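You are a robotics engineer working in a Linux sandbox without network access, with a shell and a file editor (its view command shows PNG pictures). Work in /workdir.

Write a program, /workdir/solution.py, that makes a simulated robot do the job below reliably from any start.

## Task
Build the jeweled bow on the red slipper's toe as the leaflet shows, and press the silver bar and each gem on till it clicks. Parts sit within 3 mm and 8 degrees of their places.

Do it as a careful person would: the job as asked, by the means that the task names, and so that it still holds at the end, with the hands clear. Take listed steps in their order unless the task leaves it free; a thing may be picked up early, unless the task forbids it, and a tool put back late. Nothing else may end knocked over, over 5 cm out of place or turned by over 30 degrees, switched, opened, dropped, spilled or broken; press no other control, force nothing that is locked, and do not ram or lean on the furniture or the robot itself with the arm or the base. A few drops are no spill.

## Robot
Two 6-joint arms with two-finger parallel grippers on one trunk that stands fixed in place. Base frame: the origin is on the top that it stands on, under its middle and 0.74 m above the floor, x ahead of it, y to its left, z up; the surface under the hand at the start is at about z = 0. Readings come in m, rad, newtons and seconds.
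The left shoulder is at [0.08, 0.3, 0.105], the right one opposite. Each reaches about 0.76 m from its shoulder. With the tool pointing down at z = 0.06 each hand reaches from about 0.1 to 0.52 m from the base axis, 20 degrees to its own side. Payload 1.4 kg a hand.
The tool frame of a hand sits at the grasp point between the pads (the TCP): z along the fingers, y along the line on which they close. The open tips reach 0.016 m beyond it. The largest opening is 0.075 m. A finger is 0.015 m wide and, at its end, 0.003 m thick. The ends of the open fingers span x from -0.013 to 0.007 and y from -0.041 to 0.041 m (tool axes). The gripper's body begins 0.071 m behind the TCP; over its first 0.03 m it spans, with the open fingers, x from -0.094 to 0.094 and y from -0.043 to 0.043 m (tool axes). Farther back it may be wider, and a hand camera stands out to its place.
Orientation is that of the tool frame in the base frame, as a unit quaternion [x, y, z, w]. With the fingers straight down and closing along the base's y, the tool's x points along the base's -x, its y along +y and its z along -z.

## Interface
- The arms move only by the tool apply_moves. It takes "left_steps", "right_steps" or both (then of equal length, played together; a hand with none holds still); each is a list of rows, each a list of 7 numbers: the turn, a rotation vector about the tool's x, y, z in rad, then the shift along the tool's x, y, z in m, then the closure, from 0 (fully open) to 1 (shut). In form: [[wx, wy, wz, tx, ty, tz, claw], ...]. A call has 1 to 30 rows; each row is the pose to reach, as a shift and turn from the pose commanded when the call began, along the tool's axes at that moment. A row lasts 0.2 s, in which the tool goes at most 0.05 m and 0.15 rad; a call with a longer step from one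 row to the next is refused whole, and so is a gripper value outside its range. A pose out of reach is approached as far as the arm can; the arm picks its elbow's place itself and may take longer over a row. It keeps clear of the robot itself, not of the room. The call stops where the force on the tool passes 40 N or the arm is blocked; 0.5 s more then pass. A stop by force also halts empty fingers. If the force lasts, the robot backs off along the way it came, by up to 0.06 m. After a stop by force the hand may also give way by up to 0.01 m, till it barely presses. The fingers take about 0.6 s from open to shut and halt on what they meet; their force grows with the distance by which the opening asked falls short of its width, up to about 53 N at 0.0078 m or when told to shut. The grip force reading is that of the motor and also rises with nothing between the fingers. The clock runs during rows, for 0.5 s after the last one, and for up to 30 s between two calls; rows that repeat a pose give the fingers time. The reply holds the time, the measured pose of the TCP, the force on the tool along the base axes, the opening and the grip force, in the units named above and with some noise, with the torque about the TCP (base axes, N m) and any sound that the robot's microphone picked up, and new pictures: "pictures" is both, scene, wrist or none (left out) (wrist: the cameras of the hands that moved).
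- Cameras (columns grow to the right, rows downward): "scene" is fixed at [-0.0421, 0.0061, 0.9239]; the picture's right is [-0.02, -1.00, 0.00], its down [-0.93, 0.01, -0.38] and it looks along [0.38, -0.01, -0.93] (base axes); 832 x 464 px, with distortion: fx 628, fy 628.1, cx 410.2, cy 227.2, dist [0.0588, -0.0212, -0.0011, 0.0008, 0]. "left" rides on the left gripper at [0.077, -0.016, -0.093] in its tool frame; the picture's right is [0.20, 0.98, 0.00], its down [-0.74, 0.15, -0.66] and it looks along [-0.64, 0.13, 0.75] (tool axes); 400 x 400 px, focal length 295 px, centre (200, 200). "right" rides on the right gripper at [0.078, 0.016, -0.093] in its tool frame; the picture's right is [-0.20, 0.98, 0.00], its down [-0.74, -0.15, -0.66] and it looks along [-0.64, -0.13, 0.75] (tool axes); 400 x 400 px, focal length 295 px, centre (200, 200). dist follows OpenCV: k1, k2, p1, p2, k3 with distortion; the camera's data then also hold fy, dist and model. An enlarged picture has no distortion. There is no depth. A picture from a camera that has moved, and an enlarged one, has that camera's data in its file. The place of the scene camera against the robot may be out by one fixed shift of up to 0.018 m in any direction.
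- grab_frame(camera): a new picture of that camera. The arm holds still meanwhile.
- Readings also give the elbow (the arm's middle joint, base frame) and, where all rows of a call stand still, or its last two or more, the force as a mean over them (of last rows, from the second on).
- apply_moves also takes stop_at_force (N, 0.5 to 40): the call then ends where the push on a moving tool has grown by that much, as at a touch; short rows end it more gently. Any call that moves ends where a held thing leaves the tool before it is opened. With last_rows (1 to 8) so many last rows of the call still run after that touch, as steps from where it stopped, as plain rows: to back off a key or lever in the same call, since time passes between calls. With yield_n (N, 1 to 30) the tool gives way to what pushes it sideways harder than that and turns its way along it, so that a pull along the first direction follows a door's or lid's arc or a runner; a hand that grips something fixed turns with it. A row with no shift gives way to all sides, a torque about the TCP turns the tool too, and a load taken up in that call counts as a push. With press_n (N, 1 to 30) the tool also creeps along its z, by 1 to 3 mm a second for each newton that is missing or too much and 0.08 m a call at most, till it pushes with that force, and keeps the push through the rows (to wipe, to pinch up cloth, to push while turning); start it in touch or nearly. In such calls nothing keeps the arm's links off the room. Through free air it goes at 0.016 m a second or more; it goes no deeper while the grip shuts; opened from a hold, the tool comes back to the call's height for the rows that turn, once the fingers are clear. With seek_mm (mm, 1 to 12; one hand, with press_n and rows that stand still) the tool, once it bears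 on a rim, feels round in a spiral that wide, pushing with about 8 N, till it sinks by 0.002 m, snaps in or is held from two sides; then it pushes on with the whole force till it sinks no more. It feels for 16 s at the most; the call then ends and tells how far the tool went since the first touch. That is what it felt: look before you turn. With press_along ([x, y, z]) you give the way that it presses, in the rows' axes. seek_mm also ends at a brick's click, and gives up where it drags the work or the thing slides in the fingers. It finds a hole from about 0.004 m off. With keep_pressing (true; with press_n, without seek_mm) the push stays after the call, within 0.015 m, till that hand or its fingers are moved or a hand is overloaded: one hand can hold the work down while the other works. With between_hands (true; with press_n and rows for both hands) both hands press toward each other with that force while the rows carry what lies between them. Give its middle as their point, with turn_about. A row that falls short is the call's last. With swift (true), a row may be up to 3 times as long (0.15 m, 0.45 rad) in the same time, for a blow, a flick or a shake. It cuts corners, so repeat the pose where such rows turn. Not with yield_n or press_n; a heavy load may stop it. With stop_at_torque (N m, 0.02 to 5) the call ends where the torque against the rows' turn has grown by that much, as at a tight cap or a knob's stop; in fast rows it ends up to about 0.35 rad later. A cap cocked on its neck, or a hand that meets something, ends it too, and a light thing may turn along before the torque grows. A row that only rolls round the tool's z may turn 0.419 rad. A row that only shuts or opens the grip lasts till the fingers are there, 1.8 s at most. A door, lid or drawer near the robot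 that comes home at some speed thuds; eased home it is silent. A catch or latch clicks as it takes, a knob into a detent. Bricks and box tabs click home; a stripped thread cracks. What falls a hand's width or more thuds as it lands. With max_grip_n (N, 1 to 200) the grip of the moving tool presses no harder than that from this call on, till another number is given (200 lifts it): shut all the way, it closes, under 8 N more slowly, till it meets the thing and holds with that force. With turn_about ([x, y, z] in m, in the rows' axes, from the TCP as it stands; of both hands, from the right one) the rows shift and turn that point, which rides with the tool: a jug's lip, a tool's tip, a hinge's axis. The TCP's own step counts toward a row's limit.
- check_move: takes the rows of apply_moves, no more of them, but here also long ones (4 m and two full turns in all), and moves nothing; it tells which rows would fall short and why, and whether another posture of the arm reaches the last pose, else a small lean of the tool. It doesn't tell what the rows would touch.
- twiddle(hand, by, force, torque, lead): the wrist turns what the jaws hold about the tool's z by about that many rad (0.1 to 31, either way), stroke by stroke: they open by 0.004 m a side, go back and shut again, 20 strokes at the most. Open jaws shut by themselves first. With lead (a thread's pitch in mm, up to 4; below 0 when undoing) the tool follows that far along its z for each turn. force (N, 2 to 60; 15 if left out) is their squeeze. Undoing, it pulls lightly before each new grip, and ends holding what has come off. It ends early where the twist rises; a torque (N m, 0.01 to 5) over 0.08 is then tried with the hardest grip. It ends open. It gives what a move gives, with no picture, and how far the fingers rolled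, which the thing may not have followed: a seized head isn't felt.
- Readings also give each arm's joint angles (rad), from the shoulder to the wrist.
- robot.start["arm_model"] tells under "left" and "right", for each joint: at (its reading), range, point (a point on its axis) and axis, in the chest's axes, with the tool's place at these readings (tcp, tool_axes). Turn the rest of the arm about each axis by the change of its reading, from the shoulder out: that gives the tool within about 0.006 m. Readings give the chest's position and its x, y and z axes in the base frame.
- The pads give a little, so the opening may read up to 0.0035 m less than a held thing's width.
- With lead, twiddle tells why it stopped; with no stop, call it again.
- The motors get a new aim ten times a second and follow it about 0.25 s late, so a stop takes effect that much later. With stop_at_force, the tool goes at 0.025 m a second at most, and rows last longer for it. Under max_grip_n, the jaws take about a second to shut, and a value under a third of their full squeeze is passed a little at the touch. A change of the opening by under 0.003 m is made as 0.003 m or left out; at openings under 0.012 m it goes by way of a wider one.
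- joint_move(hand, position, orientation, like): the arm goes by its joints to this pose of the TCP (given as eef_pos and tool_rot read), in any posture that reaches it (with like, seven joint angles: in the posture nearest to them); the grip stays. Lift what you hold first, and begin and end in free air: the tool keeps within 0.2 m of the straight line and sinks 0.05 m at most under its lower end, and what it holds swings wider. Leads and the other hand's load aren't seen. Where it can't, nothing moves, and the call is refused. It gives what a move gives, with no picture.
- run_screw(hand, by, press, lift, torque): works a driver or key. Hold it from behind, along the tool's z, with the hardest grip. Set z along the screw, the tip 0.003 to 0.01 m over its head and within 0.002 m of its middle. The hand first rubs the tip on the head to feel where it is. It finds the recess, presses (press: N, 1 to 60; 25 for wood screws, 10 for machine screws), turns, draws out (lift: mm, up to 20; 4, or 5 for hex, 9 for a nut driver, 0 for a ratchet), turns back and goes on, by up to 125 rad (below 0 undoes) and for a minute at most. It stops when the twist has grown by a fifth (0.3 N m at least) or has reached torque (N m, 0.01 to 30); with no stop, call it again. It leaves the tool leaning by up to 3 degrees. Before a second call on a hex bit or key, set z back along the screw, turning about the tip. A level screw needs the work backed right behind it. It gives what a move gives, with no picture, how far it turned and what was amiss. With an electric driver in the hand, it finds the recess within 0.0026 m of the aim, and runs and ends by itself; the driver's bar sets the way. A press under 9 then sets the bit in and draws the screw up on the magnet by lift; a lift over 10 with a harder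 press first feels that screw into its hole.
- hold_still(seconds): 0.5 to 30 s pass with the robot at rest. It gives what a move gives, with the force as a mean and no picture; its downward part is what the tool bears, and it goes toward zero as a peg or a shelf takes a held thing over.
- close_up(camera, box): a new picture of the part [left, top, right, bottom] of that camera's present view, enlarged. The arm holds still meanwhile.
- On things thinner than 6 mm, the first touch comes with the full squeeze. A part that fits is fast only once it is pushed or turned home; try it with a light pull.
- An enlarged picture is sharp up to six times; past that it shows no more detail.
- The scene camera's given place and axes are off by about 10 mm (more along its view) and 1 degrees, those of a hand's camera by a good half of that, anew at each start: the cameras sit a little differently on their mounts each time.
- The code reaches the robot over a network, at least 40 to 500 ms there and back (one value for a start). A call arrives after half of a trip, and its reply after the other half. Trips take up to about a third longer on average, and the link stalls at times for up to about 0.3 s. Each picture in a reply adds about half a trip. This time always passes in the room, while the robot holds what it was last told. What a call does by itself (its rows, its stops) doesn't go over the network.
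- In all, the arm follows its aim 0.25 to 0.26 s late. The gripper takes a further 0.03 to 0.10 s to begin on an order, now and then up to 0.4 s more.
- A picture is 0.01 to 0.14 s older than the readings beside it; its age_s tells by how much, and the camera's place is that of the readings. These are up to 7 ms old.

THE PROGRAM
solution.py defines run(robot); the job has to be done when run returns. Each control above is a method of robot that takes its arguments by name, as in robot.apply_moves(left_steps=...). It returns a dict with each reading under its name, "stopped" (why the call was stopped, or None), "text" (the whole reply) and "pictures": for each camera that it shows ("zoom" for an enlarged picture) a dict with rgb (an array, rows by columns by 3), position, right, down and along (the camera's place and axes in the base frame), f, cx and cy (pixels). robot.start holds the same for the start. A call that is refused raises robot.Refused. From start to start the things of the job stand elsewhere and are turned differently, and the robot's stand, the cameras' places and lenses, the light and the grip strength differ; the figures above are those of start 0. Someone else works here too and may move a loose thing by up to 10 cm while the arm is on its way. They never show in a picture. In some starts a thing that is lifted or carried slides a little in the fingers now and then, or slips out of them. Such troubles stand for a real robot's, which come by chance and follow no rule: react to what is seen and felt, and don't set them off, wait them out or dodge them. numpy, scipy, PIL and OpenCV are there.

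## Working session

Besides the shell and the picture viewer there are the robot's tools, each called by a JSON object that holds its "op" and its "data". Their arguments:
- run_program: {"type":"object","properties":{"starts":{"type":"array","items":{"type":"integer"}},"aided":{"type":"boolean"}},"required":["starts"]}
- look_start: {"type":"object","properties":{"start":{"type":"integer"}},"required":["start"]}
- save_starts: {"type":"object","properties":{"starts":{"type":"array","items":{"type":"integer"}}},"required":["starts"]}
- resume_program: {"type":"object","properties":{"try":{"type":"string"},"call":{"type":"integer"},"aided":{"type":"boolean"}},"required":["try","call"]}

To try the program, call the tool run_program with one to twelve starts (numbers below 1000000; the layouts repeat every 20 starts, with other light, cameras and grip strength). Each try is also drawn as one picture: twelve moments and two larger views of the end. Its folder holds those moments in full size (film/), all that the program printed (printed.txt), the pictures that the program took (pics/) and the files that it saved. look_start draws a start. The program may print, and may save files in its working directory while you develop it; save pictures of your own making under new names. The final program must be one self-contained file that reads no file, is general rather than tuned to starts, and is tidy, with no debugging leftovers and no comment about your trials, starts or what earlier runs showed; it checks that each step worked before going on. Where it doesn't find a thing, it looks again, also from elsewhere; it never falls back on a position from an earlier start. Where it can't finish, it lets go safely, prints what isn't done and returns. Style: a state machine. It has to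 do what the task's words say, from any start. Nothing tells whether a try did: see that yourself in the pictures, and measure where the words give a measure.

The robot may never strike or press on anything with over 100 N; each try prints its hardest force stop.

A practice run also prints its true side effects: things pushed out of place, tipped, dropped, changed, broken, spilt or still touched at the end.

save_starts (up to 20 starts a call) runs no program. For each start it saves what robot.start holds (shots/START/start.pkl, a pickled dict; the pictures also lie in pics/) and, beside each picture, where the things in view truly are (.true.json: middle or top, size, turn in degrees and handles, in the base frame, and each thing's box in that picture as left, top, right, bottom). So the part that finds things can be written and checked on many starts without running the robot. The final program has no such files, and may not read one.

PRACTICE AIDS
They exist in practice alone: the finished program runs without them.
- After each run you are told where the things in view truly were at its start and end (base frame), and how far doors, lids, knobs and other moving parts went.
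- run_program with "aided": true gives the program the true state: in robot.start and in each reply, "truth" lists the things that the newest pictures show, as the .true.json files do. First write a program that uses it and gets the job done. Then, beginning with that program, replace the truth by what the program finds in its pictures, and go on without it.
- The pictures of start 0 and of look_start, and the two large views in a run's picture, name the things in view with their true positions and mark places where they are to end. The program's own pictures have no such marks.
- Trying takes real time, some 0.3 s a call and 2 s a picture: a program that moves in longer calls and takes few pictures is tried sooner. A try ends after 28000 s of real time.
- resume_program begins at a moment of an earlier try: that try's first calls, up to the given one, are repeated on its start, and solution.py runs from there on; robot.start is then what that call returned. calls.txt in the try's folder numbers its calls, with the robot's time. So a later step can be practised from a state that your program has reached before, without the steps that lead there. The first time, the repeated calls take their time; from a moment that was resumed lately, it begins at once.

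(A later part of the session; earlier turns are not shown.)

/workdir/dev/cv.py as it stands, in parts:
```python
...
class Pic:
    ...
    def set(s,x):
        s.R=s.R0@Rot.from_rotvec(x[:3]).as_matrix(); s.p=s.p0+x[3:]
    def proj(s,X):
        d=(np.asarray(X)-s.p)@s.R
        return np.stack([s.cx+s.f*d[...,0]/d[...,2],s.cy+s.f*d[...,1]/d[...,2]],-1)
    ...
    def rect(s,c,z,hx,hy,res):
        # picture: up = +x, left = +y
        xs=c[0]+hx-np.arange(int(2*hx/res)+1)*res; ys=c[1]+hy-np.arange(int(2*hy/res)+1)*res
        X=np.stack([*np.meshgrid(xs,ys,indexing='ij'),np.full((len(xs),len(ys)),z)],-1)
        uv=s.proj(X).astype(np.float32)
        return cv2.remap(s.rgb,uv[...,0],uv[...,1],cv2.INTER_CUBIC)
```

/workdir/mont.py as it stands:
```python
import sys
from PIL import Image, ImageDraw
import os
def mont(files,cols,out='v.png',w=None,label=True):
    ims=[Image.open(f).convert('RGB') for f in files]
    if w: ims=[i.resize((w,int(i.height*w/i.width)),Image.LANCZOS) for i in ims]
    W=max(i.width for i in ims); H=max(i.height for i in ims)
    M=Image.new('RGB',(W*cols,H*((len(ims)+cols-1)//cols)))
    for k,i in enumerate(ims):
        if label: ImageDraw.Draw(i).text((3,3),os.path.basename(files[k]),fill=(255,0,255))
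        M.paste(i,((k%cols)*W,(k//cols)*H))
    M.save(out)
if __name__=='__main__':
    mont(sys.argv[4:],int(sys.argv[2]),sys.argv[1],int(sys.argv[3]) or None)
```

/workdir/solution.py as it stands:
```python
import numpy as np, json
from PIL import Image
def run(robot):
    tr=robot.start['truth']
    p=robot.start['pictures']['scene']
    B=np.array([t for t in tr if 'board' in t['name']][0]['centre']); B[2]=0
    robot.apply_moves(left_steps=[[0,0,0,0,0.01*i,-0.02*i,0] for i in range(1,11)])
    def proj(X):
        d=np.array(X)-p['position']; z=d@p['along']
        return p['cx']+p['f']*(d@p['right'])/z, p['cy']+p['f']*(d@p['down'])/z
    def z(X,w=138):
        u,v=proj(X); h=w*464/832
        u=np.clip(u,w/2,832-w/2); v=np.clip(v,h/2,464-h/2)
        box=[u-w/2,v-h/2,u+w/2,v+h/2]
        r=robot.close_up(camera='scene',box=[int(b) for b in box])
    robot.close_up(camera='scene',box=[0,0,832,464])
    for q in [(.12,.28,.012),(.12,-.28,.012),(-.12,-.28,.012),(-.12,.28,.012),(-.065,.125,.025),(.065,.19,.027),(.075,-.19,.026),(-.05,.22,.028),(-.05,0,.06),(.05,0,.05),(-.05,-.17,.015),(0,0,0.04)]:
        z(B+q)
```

View /workdir/v.png

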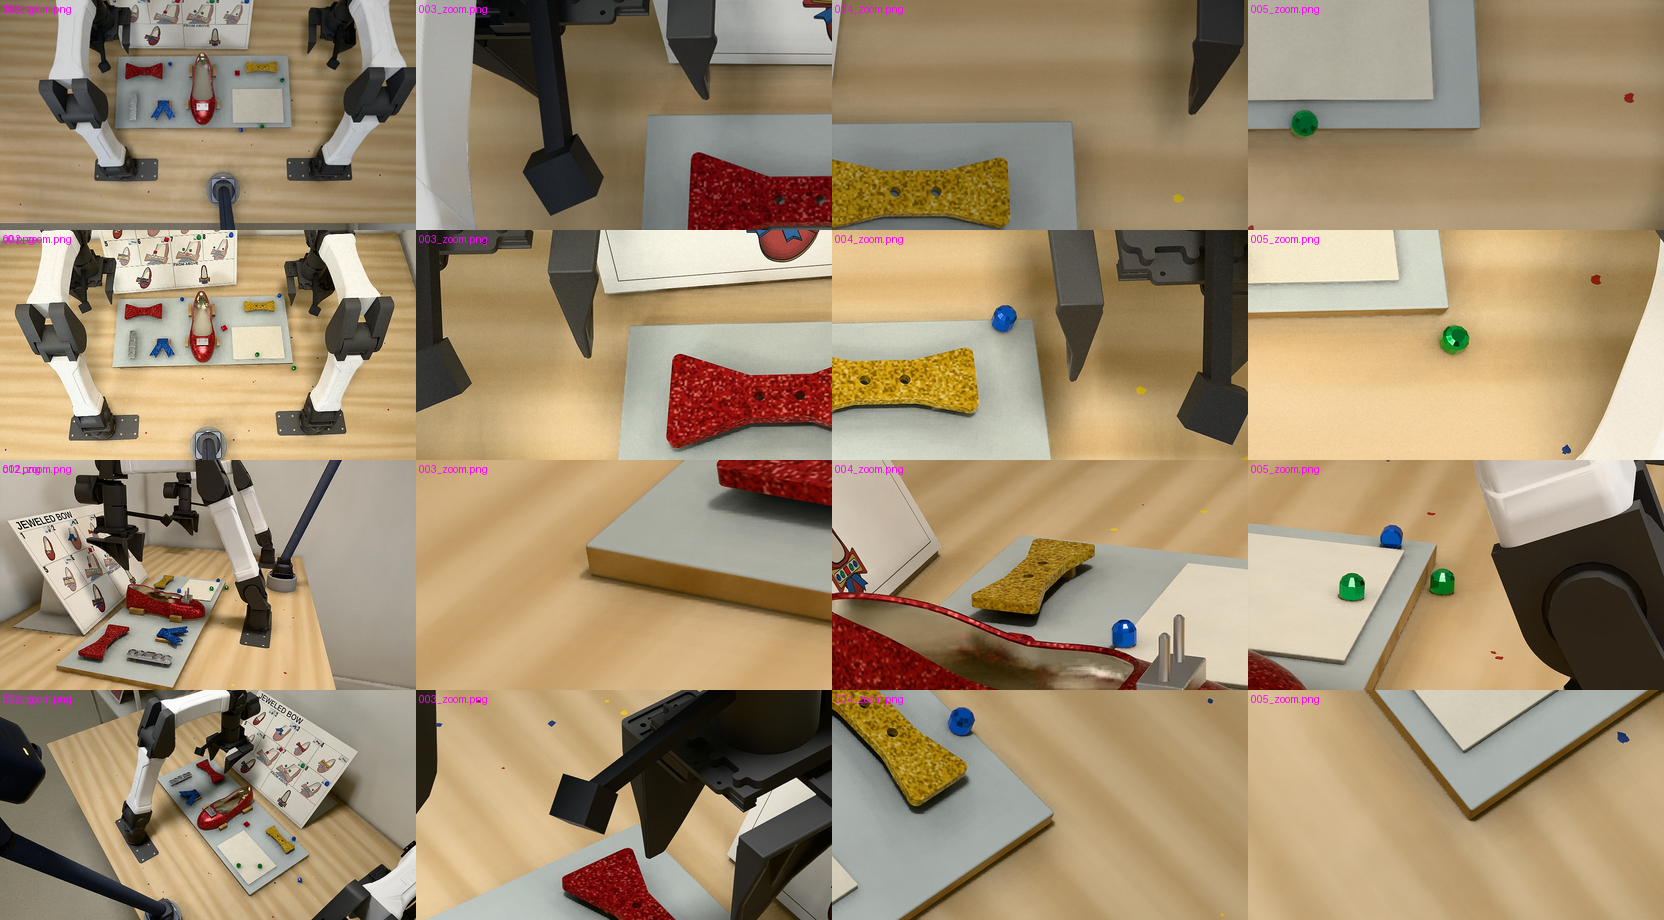

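```bash
cd /workdir; cat runs/005_start6/calls.txt | head -3; cat > dev/cal.py <<'E'
import sys; sys.path.insert(0,'/workdir/dev')
from cv import *
from scipy.optimize import least_squares
from scipy.ndimage import map_coordinates, gaussian_filter
import pickle
def feat(rgb):
    a=gaussian_filter(rgb.astype(float),(1,1,0))+4
    return np.log(a[...,2]/a[...,0])
def calib(run,B):
    ps=[Pic(f) for f in sorted(glob.glob(run+'/pics/*_zoom.png'))]
    C=np.array([(.12,.28),(.12,-.28),(-.12,-.28),(-.12,.28)])+B
    X=[];N=[]
    for i in range(4):
        a,b=C[i],C[(i+1)%4]; t=(b-a)/np.linalg.norm(b-a)
        for u in np.linspace(0.01,0.99,150):
            X.append([*(a+(b-a)*u),.012]); N.append([-t[1],t[0],0])
    X=np.array(X);N=np.array(N)
    N*=np.sign(np.sum((X[:,:2]-B)*N[:,:2],1))[:,None]
    F=[feat(p.rgb) for p in ps]
    x=np.zeros(6)
    for rng,use in [(14,[0]),(8,[0]),(4,[0]),(15,range(1,len(ps))),(6,range(1,len(ps))),(4,range(1,len(ps)))]:
        obs=[]
        for k in use:
            p=ps[k]; p.set(x); uv=p.proj(X); T=np.cross([0,0,1],N); t=p.proj(X+1e-3*T)-uv; n=np.c_[t[:,1],-t[:,0]]; n/=np.linalg.norm(n,axis=1)[:,None]
            n*=np.sign(np.sum(n*(p.proj(X+1e-3*N)-uv),1))[:,None]
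            ok=(uv[:,0]>rng)&(uv[:,0]<831-rng)&(uv[:,1]>rng)&(uv[:,1]<460-rng)
            s=np.arange(-rng,rng+.1,.25); P=uv[:,None]+n[:,None]*s[None,:,None]
            v=map_coordinates(F[k],[P[...,1]-.5,P[...,0]-.5],order=1); g=v[:,:-8]-v[:,8:]
            j=g.argmax(1); ok&=g.max(1)>0.1
            obs.append((k,X[ok],n[ok],P[np.arange(len(j)),j+4][ok]))
        def res(x):
            r=[]
            for k,Xo,n,q in obs:
                ps[k].set(x); r.append(np.sum((ps[k].proj(Xo)-q)*n,1))
            return np.concatenate(r+[x[:3]/0.02,x[3:]/0.012])
        o=least_squares(res,x,loss='cauchy',f_scale=1.0); x=o.x
    print(run,x,np.median(np.abs(o.fun)),len(o.fun))
    for p in ps: p.set(x)
    return ps
if __name__=='__main__':
    D={}
    for s,B in [(6,(.31,.06)),(0,(.36,.01)),(12,(.31,.31)),(7,(.36,.21))]:
        D[s]=(calib(f'runs/005_start{s}',np.array(B)),np.array([*B,0]))
    pickle.dump(D,open('dev/scenecal.pkl','wb'))
E
python3 dev/cal.py
cat > dev/r1.py <<'E'
import sys; sys.path.insert(0,'/workdir/dev')
from cv import *
import pickle
D=pickle.load(open('dev/scenecal.pkl','rb'))
def grid(p,B,c,z,hx,hy,res=1e-4,step=5):
    im=p.rect(B[:2]+c,z,hx,hy,res).copy(); ov=im.copy()
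    for k in range(-100,101,step):
        r=int(round((hx-k*1e-3)/res)); cc=int(round((hy-k*1e-3)/res))
        col=(255,255,255) if k%10 else (255,0,255)
        cv2.line(ov,(0,r),(im.shape[1],r),col,1); cv2.line(ov,(cc,0),(cc,im.shape[0]),col,1)
        if k%10==0:
            for I in (im,ov):
                cv2.putText(I,str(k),(0,r),0,.45,(0,0,0),1); cv2.putText(I,str(k),(cc,12),0,.45,(0,0,0),1)
    return cv2.addWeighted(im,.6,ov,.4,0)
if __name__=='__main__':
    ps,B=D[6]
    a=grid(ps[5],B,(-.065,.125),.025,.05,.045); b=grid(ps[8],B,(-.05,.22),.026,.05,.015)
    c=grid(ps[6],B,(.065,.19),.027,.032,.064); d=grid(ps[7],B,(.075,-.19),.026,.025,.055)
    Image.fromarray(np.hstack([a,b])).save('a.png'); Image.fromarray(c).save('c.png'); Image.fromarray(d).save('d.png')
E
python3 dev/r1.py; python3 mont.py v.png 1 0 c.png d.png
```

```text
1 1.1 s apply_moves
2 1.3 s close_up
3 1.8 s close_up
runs/005_start6 [ 0.0032 -0.0194 -0.0117 -0.0007 -0.0088 -0.0016] 0.24774747652165766 715
runs/005_start0 [-0.0076  0.0012  0.0083 -0.0151  0.0011  0.0164] 0.247665373858336 866
runs/005_start12 [-0.0904 -0.0344  0.0159 -0.0566  0.0405  0.1054] 0.5288084248300721 853
runs/005_start7 [ 0.0155 -0.0035  0.0007 -0.0131 -0.0123  0.0057] 0.2460297518050556 1008
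```

View /workdir/a.png

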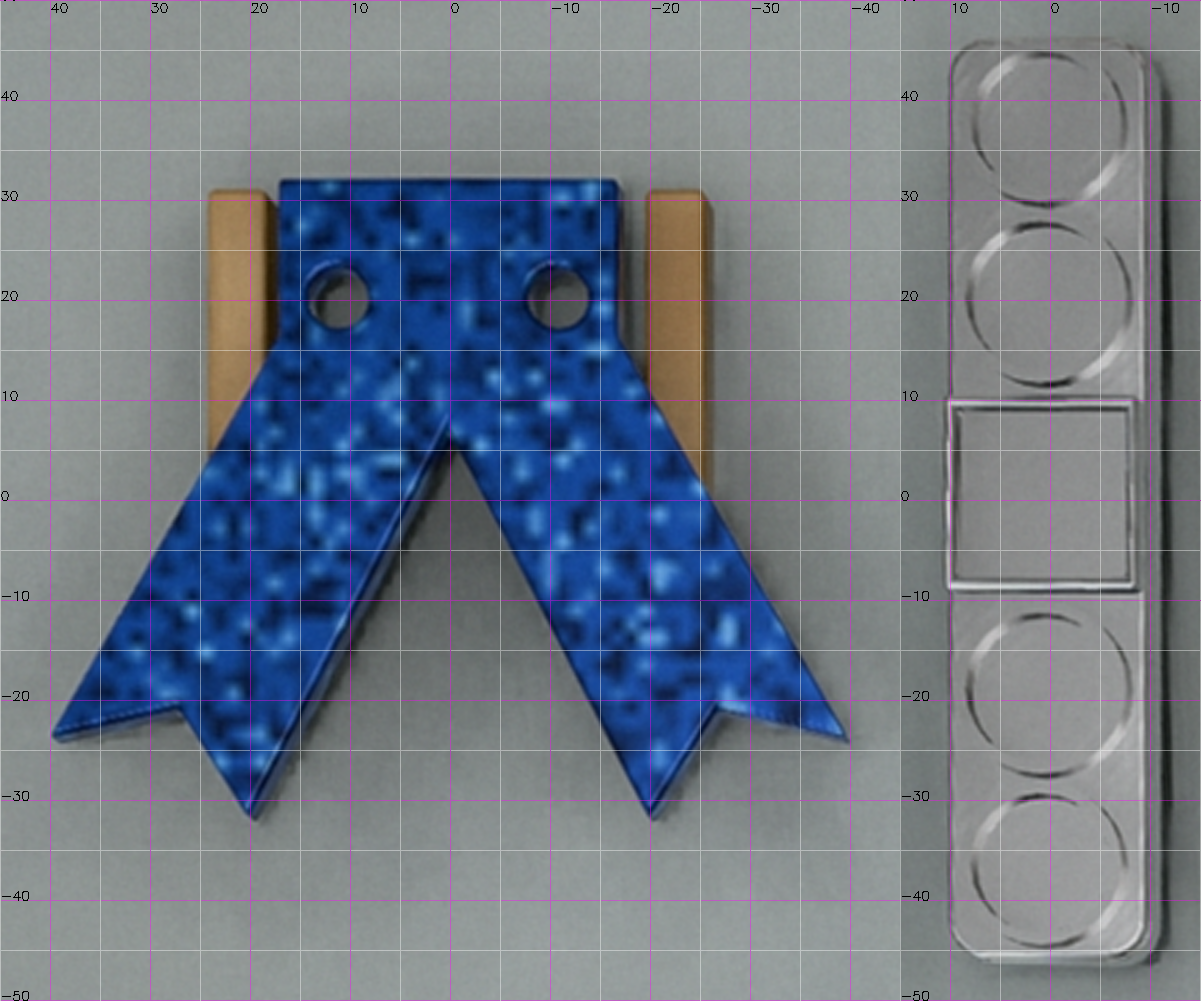

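View /workdir/v.png

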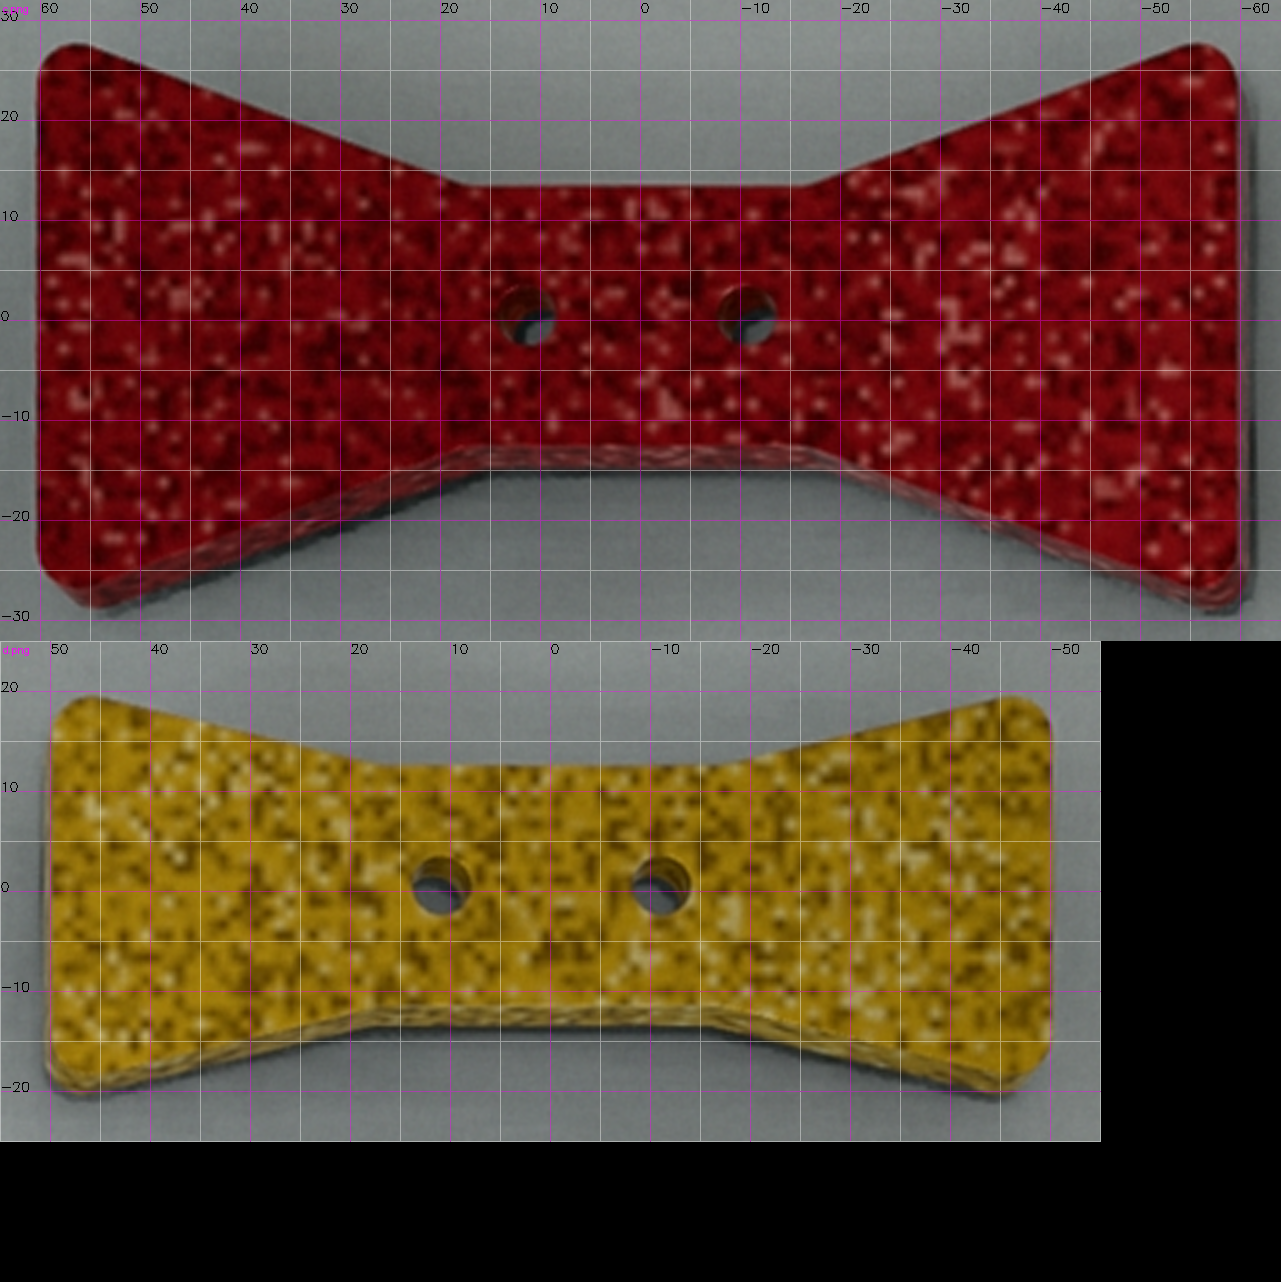

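```bash
cd /workdir; mkdir -p src
cat > src/a_base.py <<'E'
import numpy as np
import cv2
from scipy.ndimage import map_coordinates
from scipy.spatial import ConvexHull
from scipy.spatial.transform import Rotation

MM = 1e-3
DEG = np.pi / 180
UP = np.array([0.0, 0.0, 1.0])


# ---------------------------------------------------------------- rigid motions

def unit(v):
    v = np.asarray(v, float)
    return v / np.maximum(np.linalg.norm(v, axis=-1, keepdims=True), 1e-12)


def wrap(a, period=2 * np.pi):
    return (a + period / 2) % period - period / 2


def rot(v):
    return Rotation.from_rotvec(np.array(v, float)).as_matrix()


def rotvec(R):
    return Rotation.from_matrix(R).as_rotvec()


def frame(R=None, p=(0, 0, 0)):
    T = np.eye(4)
    if R is not None:
        T[:3, :3] = R
    T[:3, 3] = p
    return T


def flat(x, y, z=0.0, yaw=0.0):
    return frame(rot([0, 0, yaw]), (x, y, z))


def inv(T):
    return frame(T[:3, :3].T, -T[:3, :3].T @ T[:3, 3])


def carry(T, X):
    return np.asarray(X) @ T[:3, :3].T + T[:3, 3]


def shifted(T, d):
    return frame(T[:3, :3], T[:3, 3] + d)


def step(x):
    """The motion with rotation vector x[:3] and shift x[3:]."""
    return frame(rot(x[:3]), x[3:])


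def unstep(T):
    return np.r_[rotvec(T[:3, :3]), T[:3, 3]]


def between(A, B, s):
    R = A[:3, :3] @ rot(s * rotvec(A[:3, :3].T @ B[:3, :3]))
    return frame(R, A[:3, 3] + s * (B[:3, 3] - A[:3, 3]))


def apart(A, B):
    """Distance and angle between two poses."""
    x = unstep(inv(A) @ B)
    return np.linalg.norm(x[3:]), np.linalg.norm(x[:3])


def yaw_of(T):
    return np.arctan2(T[1, 0], T[0, 0])


def tilt_of(T):
    return np.arccos(np.clip(T[2, 2], -1, 1))

E
cat > src/b_kin.py <<'E'

# ---------------------------------------------------------------- kinematics

JOINTS = [0, 1, 3, 4, 5, 6]


class Chain:
    """One arm: base swivel, three pitch joints, wrist swing and wrist roll."""

    def __init__(self, start, side):
        model = start["arm_model"][side]
        chest = frame(np.array(start["chest axes"], float).T, start["chest position"])
        self.at = np.array(model["at"])[JOINTS]
        self.range = np.array(model["range"])[JOINTS]
        self.point = carry(chest, np.array(model["point"])[JOINTS])
        self.axis = unit(np.array(model["axis"])[JOINTS] @ chest[:3, :3].T)
        self.home = chest @ frame(rot(rotvec(np.array(model["tool_axes"]).T)), model["tcp"])
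        p, a = self.point, self.axis
        self.base = p[0]
        along = np.linalg.lstsq(np.c_[a[4], -a[5]], p[5] - p[4], rcond=None)[0]
        wrist = p[4] + along[0] * a[4]
        self.wrist = carry(inv(self.home), wrist)
        out = unit((wrist - self.base) * [1, 1, 0])
        plane = [np.array([(x - self.base) @ out, x[2]]) for x in (p[1], p[2], p[3], wrist)]
        self.shoulder = plane[0]
        self.links = np.linalg.norm(np.diff(plane, axis=0), axis=1)
        self.zero = self._angles(self.home[None])[0]
        probe = np.array([self.forward(self.at + d) for d in 0.01 * np.eye(6)])
        self.sign = np.sign(np.diag(self._angles(probe) - self.zero))

    def frames(self, q):
        """How each link has moved from the model's posture."""
        T, out = np.eye(4), []
        for R, p in zip(rot(self.axis * (q - self.at)[:, None]), self.point):
            T = T @ frame(R, p - R @ p)
            out.append(T)
        return out

    def forward(self, q):
        return self.frames(q)[-1] @ self.home

    def axes(self, q):
        moved = self.frames(q)
        return (np.array([T[:3, :3] @ a for T, a in zip(moved, self.axis)]),
                np.array([carry(T, p) for T, p in zip(moved, self.point)]))

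    def jacobian(self, q, at):
        """Turn (rows 0 to 2) and shift of the point `at` for each joint, in base axes."""
        a, p = self.axes(q)
        return np.vstack([a.T, np.cross(a, at - p).T])

    def _angles(self, T):
        x, z = T[:, :3, 0], T[:, :3, 2]
        wrist = T[:, :3, :3] @ self.wrist + T[:, :3, 3]
        out = unit((wrist - self.base) * [1, 1, 0])
        side = np.cross(UP, out)
        swing = np.sum(z * side, 1)
        link = unit(z - swing[:, None] * side)
        ahead = np.cross(side, link)
        roll = np.arctan2(np.sum(np.cross(ahead, x) * z, 1), np.sum(ahead * x, 1))
        upper, fore, last = self.links
        r = np.sum((wrist - last * link - self.base) * out, 1) - self.shoulder[0]
        h = wrist[:, 2] - last * link[:, 2] - self.shoulder[1]
        with np.errstate(invalid="ignore"):
            bend = np.arccos((r * r + h * h - upper ** 2 - fore ** 2) / (2 * upper * fore))
        first = np.arctan2(r, h) - np.arctan2(fore * np.sin(bend), upper + fore * np.cos(bend))
        third = np.arctan2(np.sum(link * out, 1), link[:, 2]) % (2 * np.pi)
        return np.c_[np.arctan2(out[:, 1], out[:, 0]), first, bend, third - first - bend,
                     np.arcsin(np.clip(swing, -1, 1)), roll]

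    def inverse(self, T):
        """Joint angles (elbow up) for one pose or a stack of poses; nan out of reach."""
        T = np.asarray(T)
        q = self.at + self.sign * (self._angles(T.reshape(-1, 4, 4)) - self.zero)
        return q.reshape(T.shape[:-2] + (6,))

    def margin(self, T):
        """How far the nearest joint is from its stop at these poses; negative out of reach."""
        q = self.inverse(T)
        room = np.minimum(q - self.range[:, 0], self.range[:, 1] - q)
        room[..., 2] -= 0.3
        return np.nan_to_num(room.min(-1), nan=-1.0)

E
cat > build.py <<'E'
import sys,glob
files=sys.argv[1:] or sorted(glob.glob('src/*.py'))
txt=''.join(open(f).read() for f in files)
open('solution.py','w').write(txt.rstrip()+'\n')
compile(txt,'solution.py','exec')
E
cat > dev/lib.py <<'E'
import glob,sys,json,pickle,os
for _f in sorted(glob.glob('/workdir/src/*.py')): exec(compile(open(_f).read(),_f,'exec'))
np.set_printoptions(precision=4,suppress=True,linewidth=200)
def load_start(s): return pickle.load(open(f'/workdir/shots/{s}/start.pkl','rb'))
E
cat > t1.py <<'E'
exec(open('dev/lib.py').read())
for s in (0,4):
  st=load_start(s)
  for h in ['left','right']:
    c=Chain(st,h); print(c.wrist,c.links,c.shoulder,c.sign,c.zero-c.sign*c.at)
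    rng=np.random.default_rng(0); e=[]
    for i in range(200):
        q=np.array([0,0.4,1.4,1.0,1.57,0])+rng.uniform(-1,1,6)*[1,.6,.5,.5,.7,2]
        e.append(c.inverse(c.forward(q))-q)
    print(np.abs(e).max(0))
c=Chain(load_start(0),'left')
print(unstep(c.forward(np.array([0.014, 0.133, 1.714, 1.316, 1.564, 0.021])))[3:], [0.3179, 0.2942, 0.1182])
D=frame(np.diag([-1.,1,-1]))
for yaw in (0,45,90,110):
  for z in (0.02,0.09,0.12,0.15):
    rs=np.arange(0.05,0.6,0.005); T=np.array([flat(0.06+r,0.3,z,yaw*DEG)@D for r in rs]); ok=c.margin(T)>0.03
    print(yaw,z,rs[ok].min() if ok.any() else None,rs[ok].max() if ok.any() else None)
E
python3 t1.py
```

```text
[-0.044   0.     -0.1663] [0.2641 0.2522 0.074 ] [0.02   0.1052] [-1.  1.  1.  1.  1. -1.] [ 0.     -0.0001 -0.2399  0.2401 -1.5708  0.0001]
[0.0001 0.0002 0.0006 0.0003 0.0001 0.0001]
[-0.044   0.     -0.1663] [0.264  0.2523 0.074 ] [0.02   0.1052] [ 1.  1.  1.  1. -1.  1.] [ 0.0002 -0.0003 -0.2401  0.2402  1.5708  0.0002]
[0.0002 0.0004 0.001  0.0006 0.0002 0.0002]
[-0.0439 -0.     -0.1663] [0.264  0.2523 0.074 ] [0.02  0.105] [-1.  1.  1.  1.  1. -1.] [ 0.     -0.0003 -0.2397  0.24   -1.5709  0.    ]
[0.0001 0.0001 0.0002 0.0001 0.0001 0.0001]
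[-0.044   0.     -0.1663] [0.264  0.2522 0.074 ] [0.02  0.105] [ 1.  1.  1.  1. -1.  1.] [ 0.      0.0001 -0.2404  0.2405  1.5708  0.0001]
[0.0001 0.0002 0.0006 0.0004 0.0001 0.0001]
[0.3177 0.2943 0.1185] [0.3179, 0.2942, 0.1182]
0 0.02 0.05 0.4599999999999998
0 0.09 0.05 0.4149999999999998
0 0.12 0.06999999999999999 0.37999999999999984
0 0.15 0.11999999999999997 0.32999999999999985
45 0.02 0.05 0.47499999999999976
45 0.09 0.05 0.4249999999999998
45 0.12 0.07499999999999998 0.38999999999999985
45 0.15 0.12999999999999995 0.33999999999999986
90 0.02 0.06999999999999999 0.5049999999999998
90 0.09 0.065 0.4549999999999998
90 0.12 0.10499999999999998 0.4199999999999998
90 0.15 0.15499999999999997 0.36999999999999983
110 0.02 0.08999999999999998 0.5199999999999998
110 0.09 0.07999999999999999 0.4699999999999998
110 0.12 0.11999999999999997 0.4349999999999998
110 0.15 0.17499999999999993 0.38499999999999984
```

```bash
cd /workdir; cat > dev/exp_common.py <<'E'

import pickle
from PIL import Image
np.set_printoptions(precision=2,suppress=True,linewidth=200)
DOWN = frame(np.diag([-1., 1, -1]))
LOG=[]
class H:
    def __init__(s,robot,side):
        s.robot,s.side=robot,side; s.chain=Chain(robot.start,side); s.read(robot.start); s.cmd=s.T.copy(); s.claw=0.
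    def read(s,r):
        s.r=r; s.T=frame(Rotation.from_quat(r[s.side+'_tool_rot']).as_matrix(),r[s.side+'_eef_pos'])
        s.q=np.array(r[s.side+'_joint angles'])[JOINTS]; s.F=np.array(r[s.side+'_wrist_force'])
    def play(s,poses,claw=None,tag='',**k):
        if claw is not None: s.claw=claw
        for i in range(0,len(poses),30):
            P=poses[i:i+30]; rows=[[*map(float,unstep(inv(s.cmd)@T)),s.claw] for T in P]
            kk=k if i+30>=len(poses) else {}
            r=s.robot.apply_moves(**{s.side+'_steps':rows},**kk); s.cmd=P[-1]; s.read(r)
            if r['stopped']: print('STOPPED',r['stopped'])
        LOG.append(dict(tag=tag,side=s.side,cmd=s.cmd,r={a:b for a,b in r.items() if a!='text'}))
        return r
    def go(s,T,hold=1,v=0.03,**k):
        q0,q1=s.chain.inverse(s.cmd),s.chain.inverse(T); d,a=apart(s.cmd,T)
        n=int(max(d/v,a/0.1,np.abs(q1-q0).max()/0.1))+1
        return s.play([s.chain.forward(q0+(q1-q0)*(i+1)/n) for i in range(n)]+[T]*hold,**k)
    def line(s,T,hold=1,v=0.02,**k):
        d,a=apart(s.cmd,T); n=int(max(d/v,a/0.1))+1
        return s.play([between(s.cmd,T,(i+1)/n) for i in range(n)]+[T]*hold,**k)
def pose(x,y,z,yaw=0,lean=0,roll=0):
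    return flat(x,y,z,yaw*DEG)@DOWN@step([roll*DEG,lean*DEG,0,0,0,0])
def save():
    pickle.dump(LOG,open('log.pkl','wb'))
E
cat > dev/exp1.py <<'E'
def run(robot):
    B=np.array([t for t in robot.start['truth'] if 'board' in t['name']][0]['centre'])
    rng=np.random.default_rng(1)
    for side in ('left','right'):
        h=H(robot,side); home=h.cmd.copy(); n=0
        for it in range(5000):
            if n>=(40 if side=='left' else 15): break
            x=B[0]+rng.uniform(-.13,.06); y=B[1]+rng.uniform(-.25,.25)
            if side=='right' and (y>0.0 or B[1]>0.2): continue
            if side=='left' and y<-0.05: continue
            z=rng.uniform(.115,.16) 
            T=pose(x,y,z,rng.choice([0,0,90,-90,45,-45]),rng.uniform(-15,15),rng.uniform(-10,10))
            if h.chain.margin(T)<0.05 or np.hypot(x-.06,y-h.chain.base[1])<0.17: continue
            if (T@[-.044,0,-.17,1])[0]>B[0]+0.12: continue
            q0,q1=h.chain.inverse(h.cmd),h.chain.inverse(T)
            if min(h.chain.forward(q0+(q1-q0)*u)[2,3] for u in np.linspace(0,1,10))<0.108: continue
            h.go(T,hold=2,pictures='wrist',tag='pic'); n+=1
        h.go(pose(.3,.42 if side=='left' else -.3,.15))
    save()
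E
python3 build.py src/a_base.py src/b_kin.py dev/exp_common.py dev/exp1.py
```

```text
(no output)
```

{"op": "run_program", "data": {"starts": [0,9], "aided": true}}

```text
start 0: the program ran to its end; ended at 185 s after 57 calls; force stops 0; side effects: none; picture: runs/006_start0/film.png
truly, at the start (base frame, m): ribbon tail piece middle [0.295, 0.135, 0.023], turned -90.0 degrees; large bow middle [0.425, 0.2, 0.024], turned -90.0 degrees; small bow middle [0.435, -0.18, 0.023], turned -90.0 degrees; setting bar middle [0.31, 0.23, 0.024], turned 0.0 degrees; square gem middle [0.361, -0.061, 0.018], turned 27.0 degrees; round gem middle [0.225, -0.272, 0.006], turned -150.0 degrees; round gem middle [0.267, -0.159, 0.021], turned 159.0 degrees; round gem middle [0.477, -0.252, 0.018], turned -75.0 degrees; round gem middle [0.471, 0.075, 0.018], turned 159.0 degrees; bow leaflet middle [0.614, 0.104, 0.133], turned -86.0 degrees; flat glitter slipper middle [0.36, 0.01, 0.048], turned -90.0 degrees; bow work board middle [0.36, 0.01, 0.014], turned -90.0 degrees
truly, at the end (base frame, m): ribbon tail piece middle [0.295, 0.135, 0.023], turned -90.0 degrees; large bow middle [0.425, 0.2, 0.024], turned -90.0 degrees; small bow middle [0.435, -0.18, 0.023], turned -90.0 degrees; setting bar middle [0.31, 0.23, 0.024], turned 0.0 degrees; square gem middle [0.361, -0.061, 0.018], turned 27.0 degrees; round gem middle [0.225, -0.272, 0.006], turned -150.0 degrees; round gem middle [0.267, -0.159, 0.021], turned 159.0 degrees; round gem middle [0.477, -0.252, 0.018], turned -75.0 degrees; round gem middle [0.471, 0.075, 0.018], turned 159.0 degrees; flat glitter slipper middle [0.36, 0.01, 0.048], turned -90.0 degrees; bow work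 board middle [0.36, 0.01, 0.014], turned -90.0 degrees; bow leaflet middle [0.614, 0.104, 0.133], turned -86.0 degrees

start 9: the program ran to its end; ended at 144 s after 42 calls; force stops 0; side effects: none; picture: runs/006_start9/film.png
truly, at the start (base frame, m): ribbon tail piece middle [0.295, 0.385, 0.023], turned -90.0 degrees; large bow middle [0.425, 0.45, 0.024], turned -90.0 degrees; small bow middle [0.435, 0.07, 0.023], turned -90.0 degrees; setting bar middle [0.31, 0.48, 0.024], turned 0.0 degrees; square gem middle [0.341, 0.157, 0.021], turned -26.0 degrees; round gem middle [0.292, -0.012, 0.018], turned 65.0 degrees; round gem middle [0.285, 0.173, 0.018], turned 119.0 degrees; round gem middle [0.369, 0.347, 0.018], turned 110.0 degrees; flat glitter slipper middle [0.36, 0.26, 0.048], turned -90.0 degrees; bow work board middle [0.36, 0.26, 0.014], turned -90.0 degrees; bow leaflet middle [0.619, 0.347, 0.133], turned -90.0 degrees
truly, at the end (base frame, m): ribbon tail piece middle [0.295, 0.385, 0.023], turned -90.0 degrees; large bow middle [0.425, 0.45, 0.024], turned -90.0 degrees; small bow middle [0.435, 0.07, 0.023], turned -90.0 degrees; setting bar middle [0.31, 0.48, 0.024], turned 0.0 degrees; square gem middle [0.341, 0.157, 0.021], turned -26.0 degrees; round gem middle [0.292, -0.012, 0.018], turned 65.0 degrees; round gem middle [0.285, 0.173, 0.018], turned 119.0 degrees; round gem middle [0.369, 0.347, 0.018], turned 110.0 degrees; flat glitter slipper middle [0.36, 0.26, 0.048], turned -90.0 degrees; bow work board middle [0.36, 0.26, 0.014], turned -90.0 degrees; bow leaflet middle [0.619, 0.347, 0.133], turned -90.0 degrees
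```

```bash
cd /workdir; ls runs/006_start0/pics/*.png | wc -l; python3 mont.py v.png 5 0 $(ls runs/006_start0/pics/*_left.png | sed -n 2,21p)
```

```text
58
```

View /workdir/v.png

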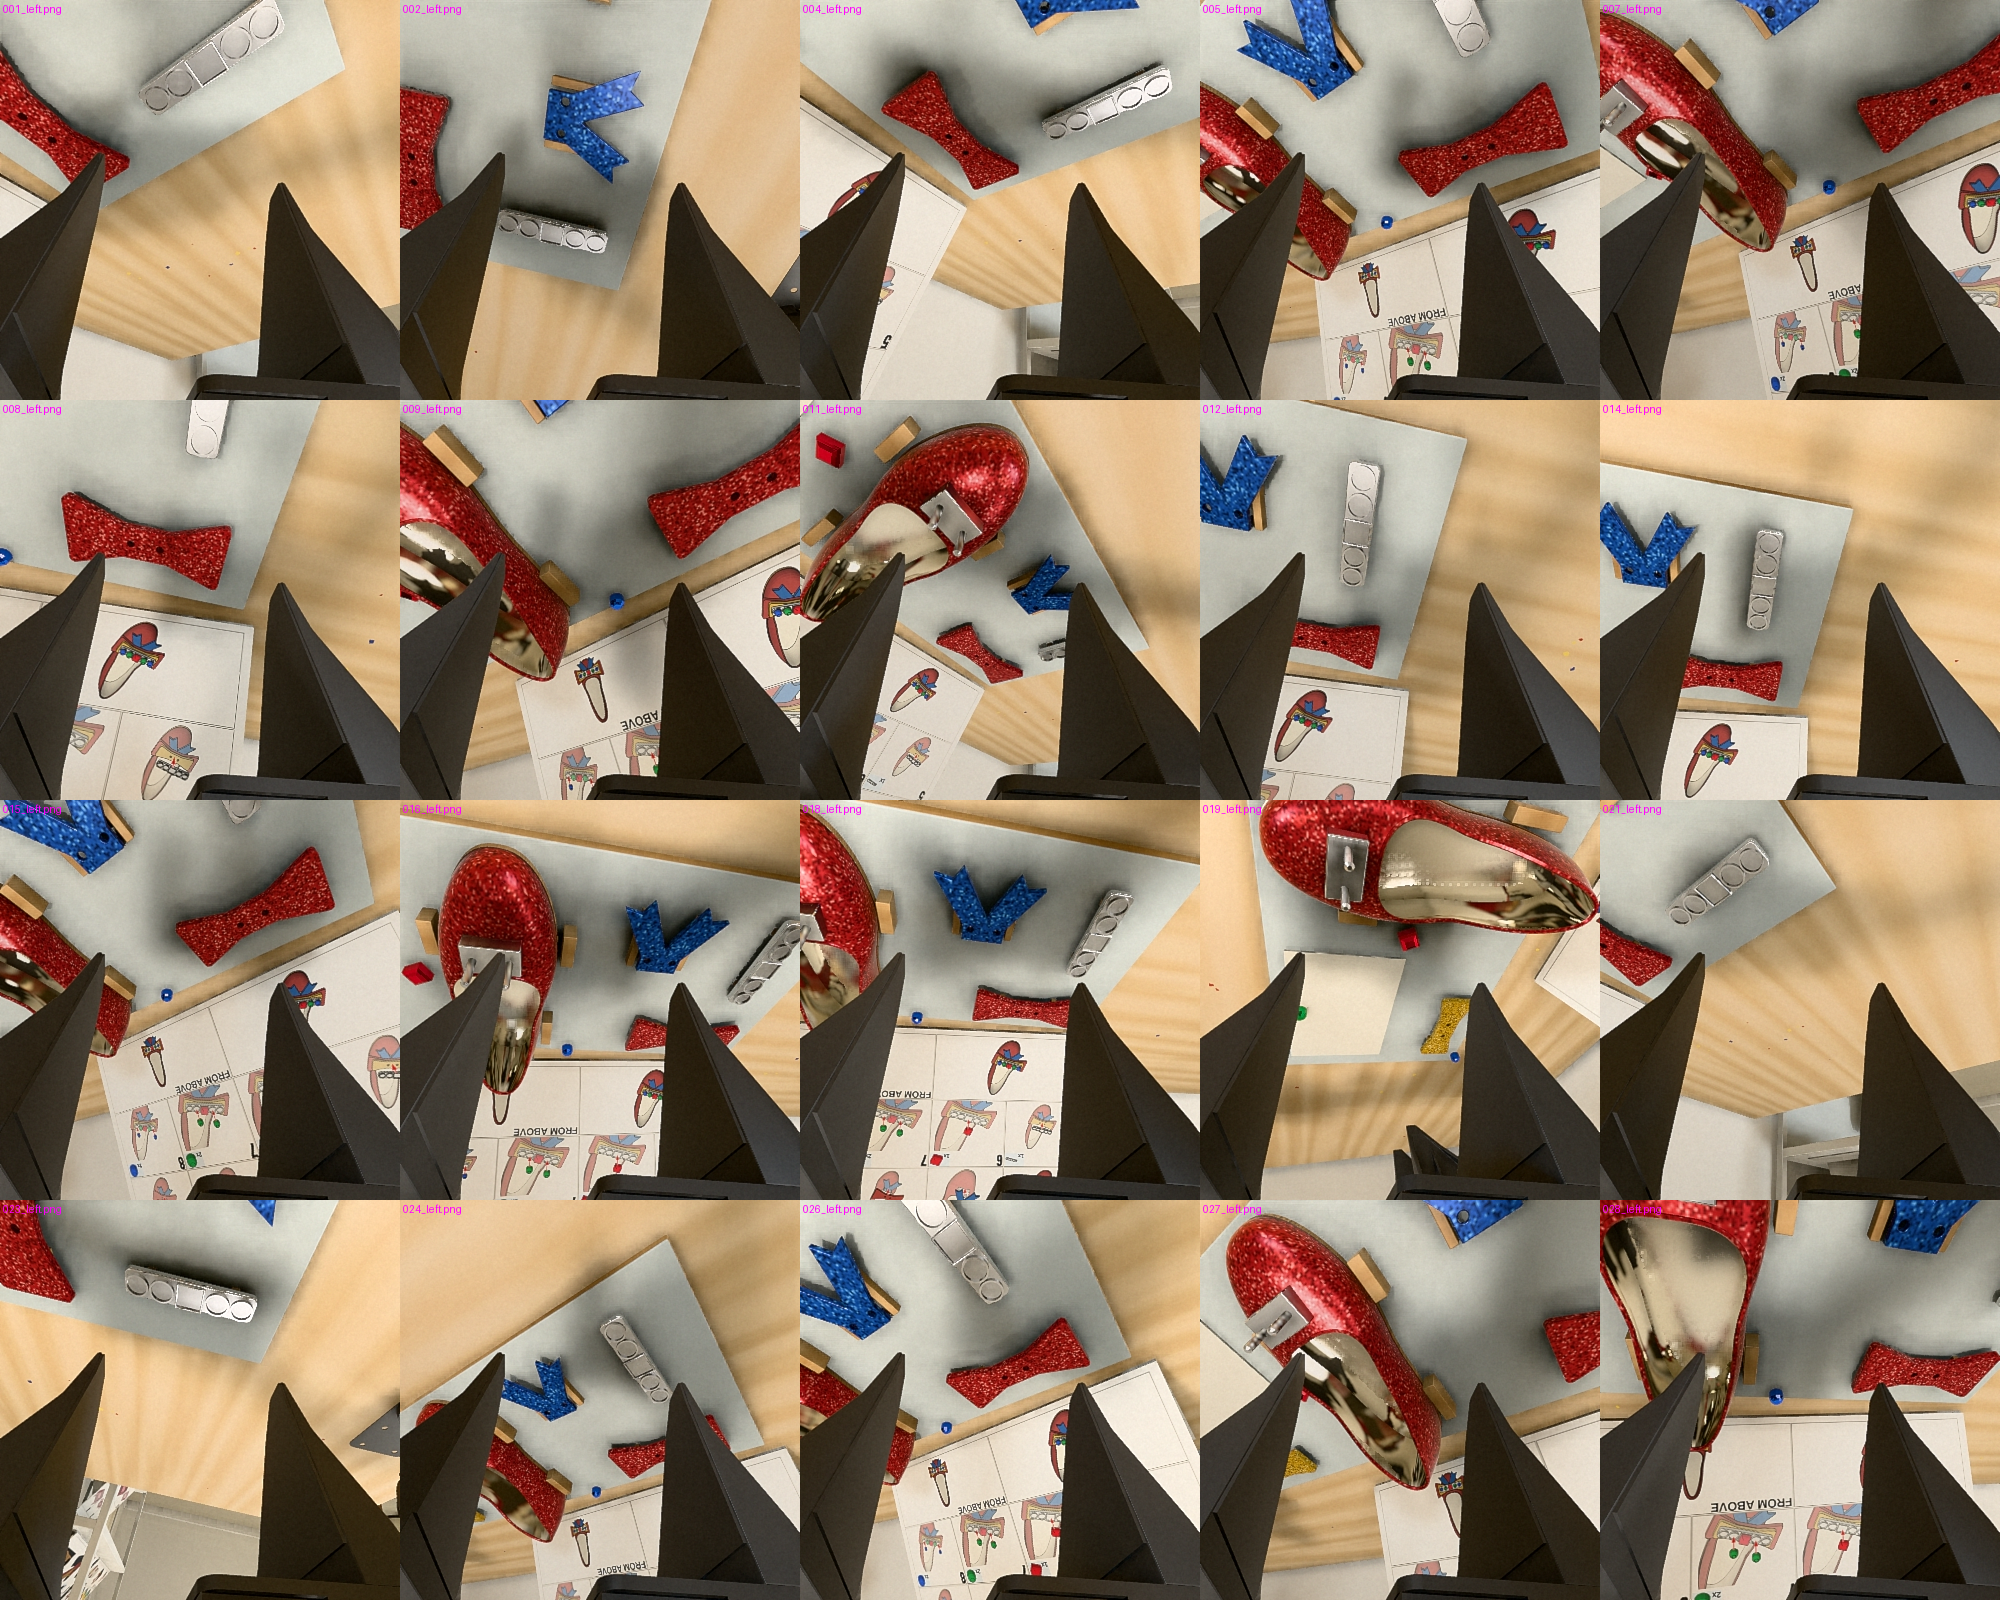

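```bash
cd /workdir; cat > dev/r2.py <<'E'
from r1 import *
ps,B=D[6]
a=grid(ps[11],B,(-.05,-.17),.015,.062,.088,res=2e-4,step=5)
b=grid(ps[9],B,(-.06,0),.028,.06,.065,res=2e-4); c=grid(ps[10],B,(.06,0),.028,.06,.065,res=2e-4)
d=grid(ps[9],B,(-.05,0),.06,.02,.025,res=0.7e-4,step=5)
for n,i in zip('abcd',(a,b,c,d)): Image.fromarray(i).save(n+'.png')
E
python3 dev/r2.py; python3 mont.py v.png 2 0 a.png c.png d.png b.png
```

```text
(no output)
```

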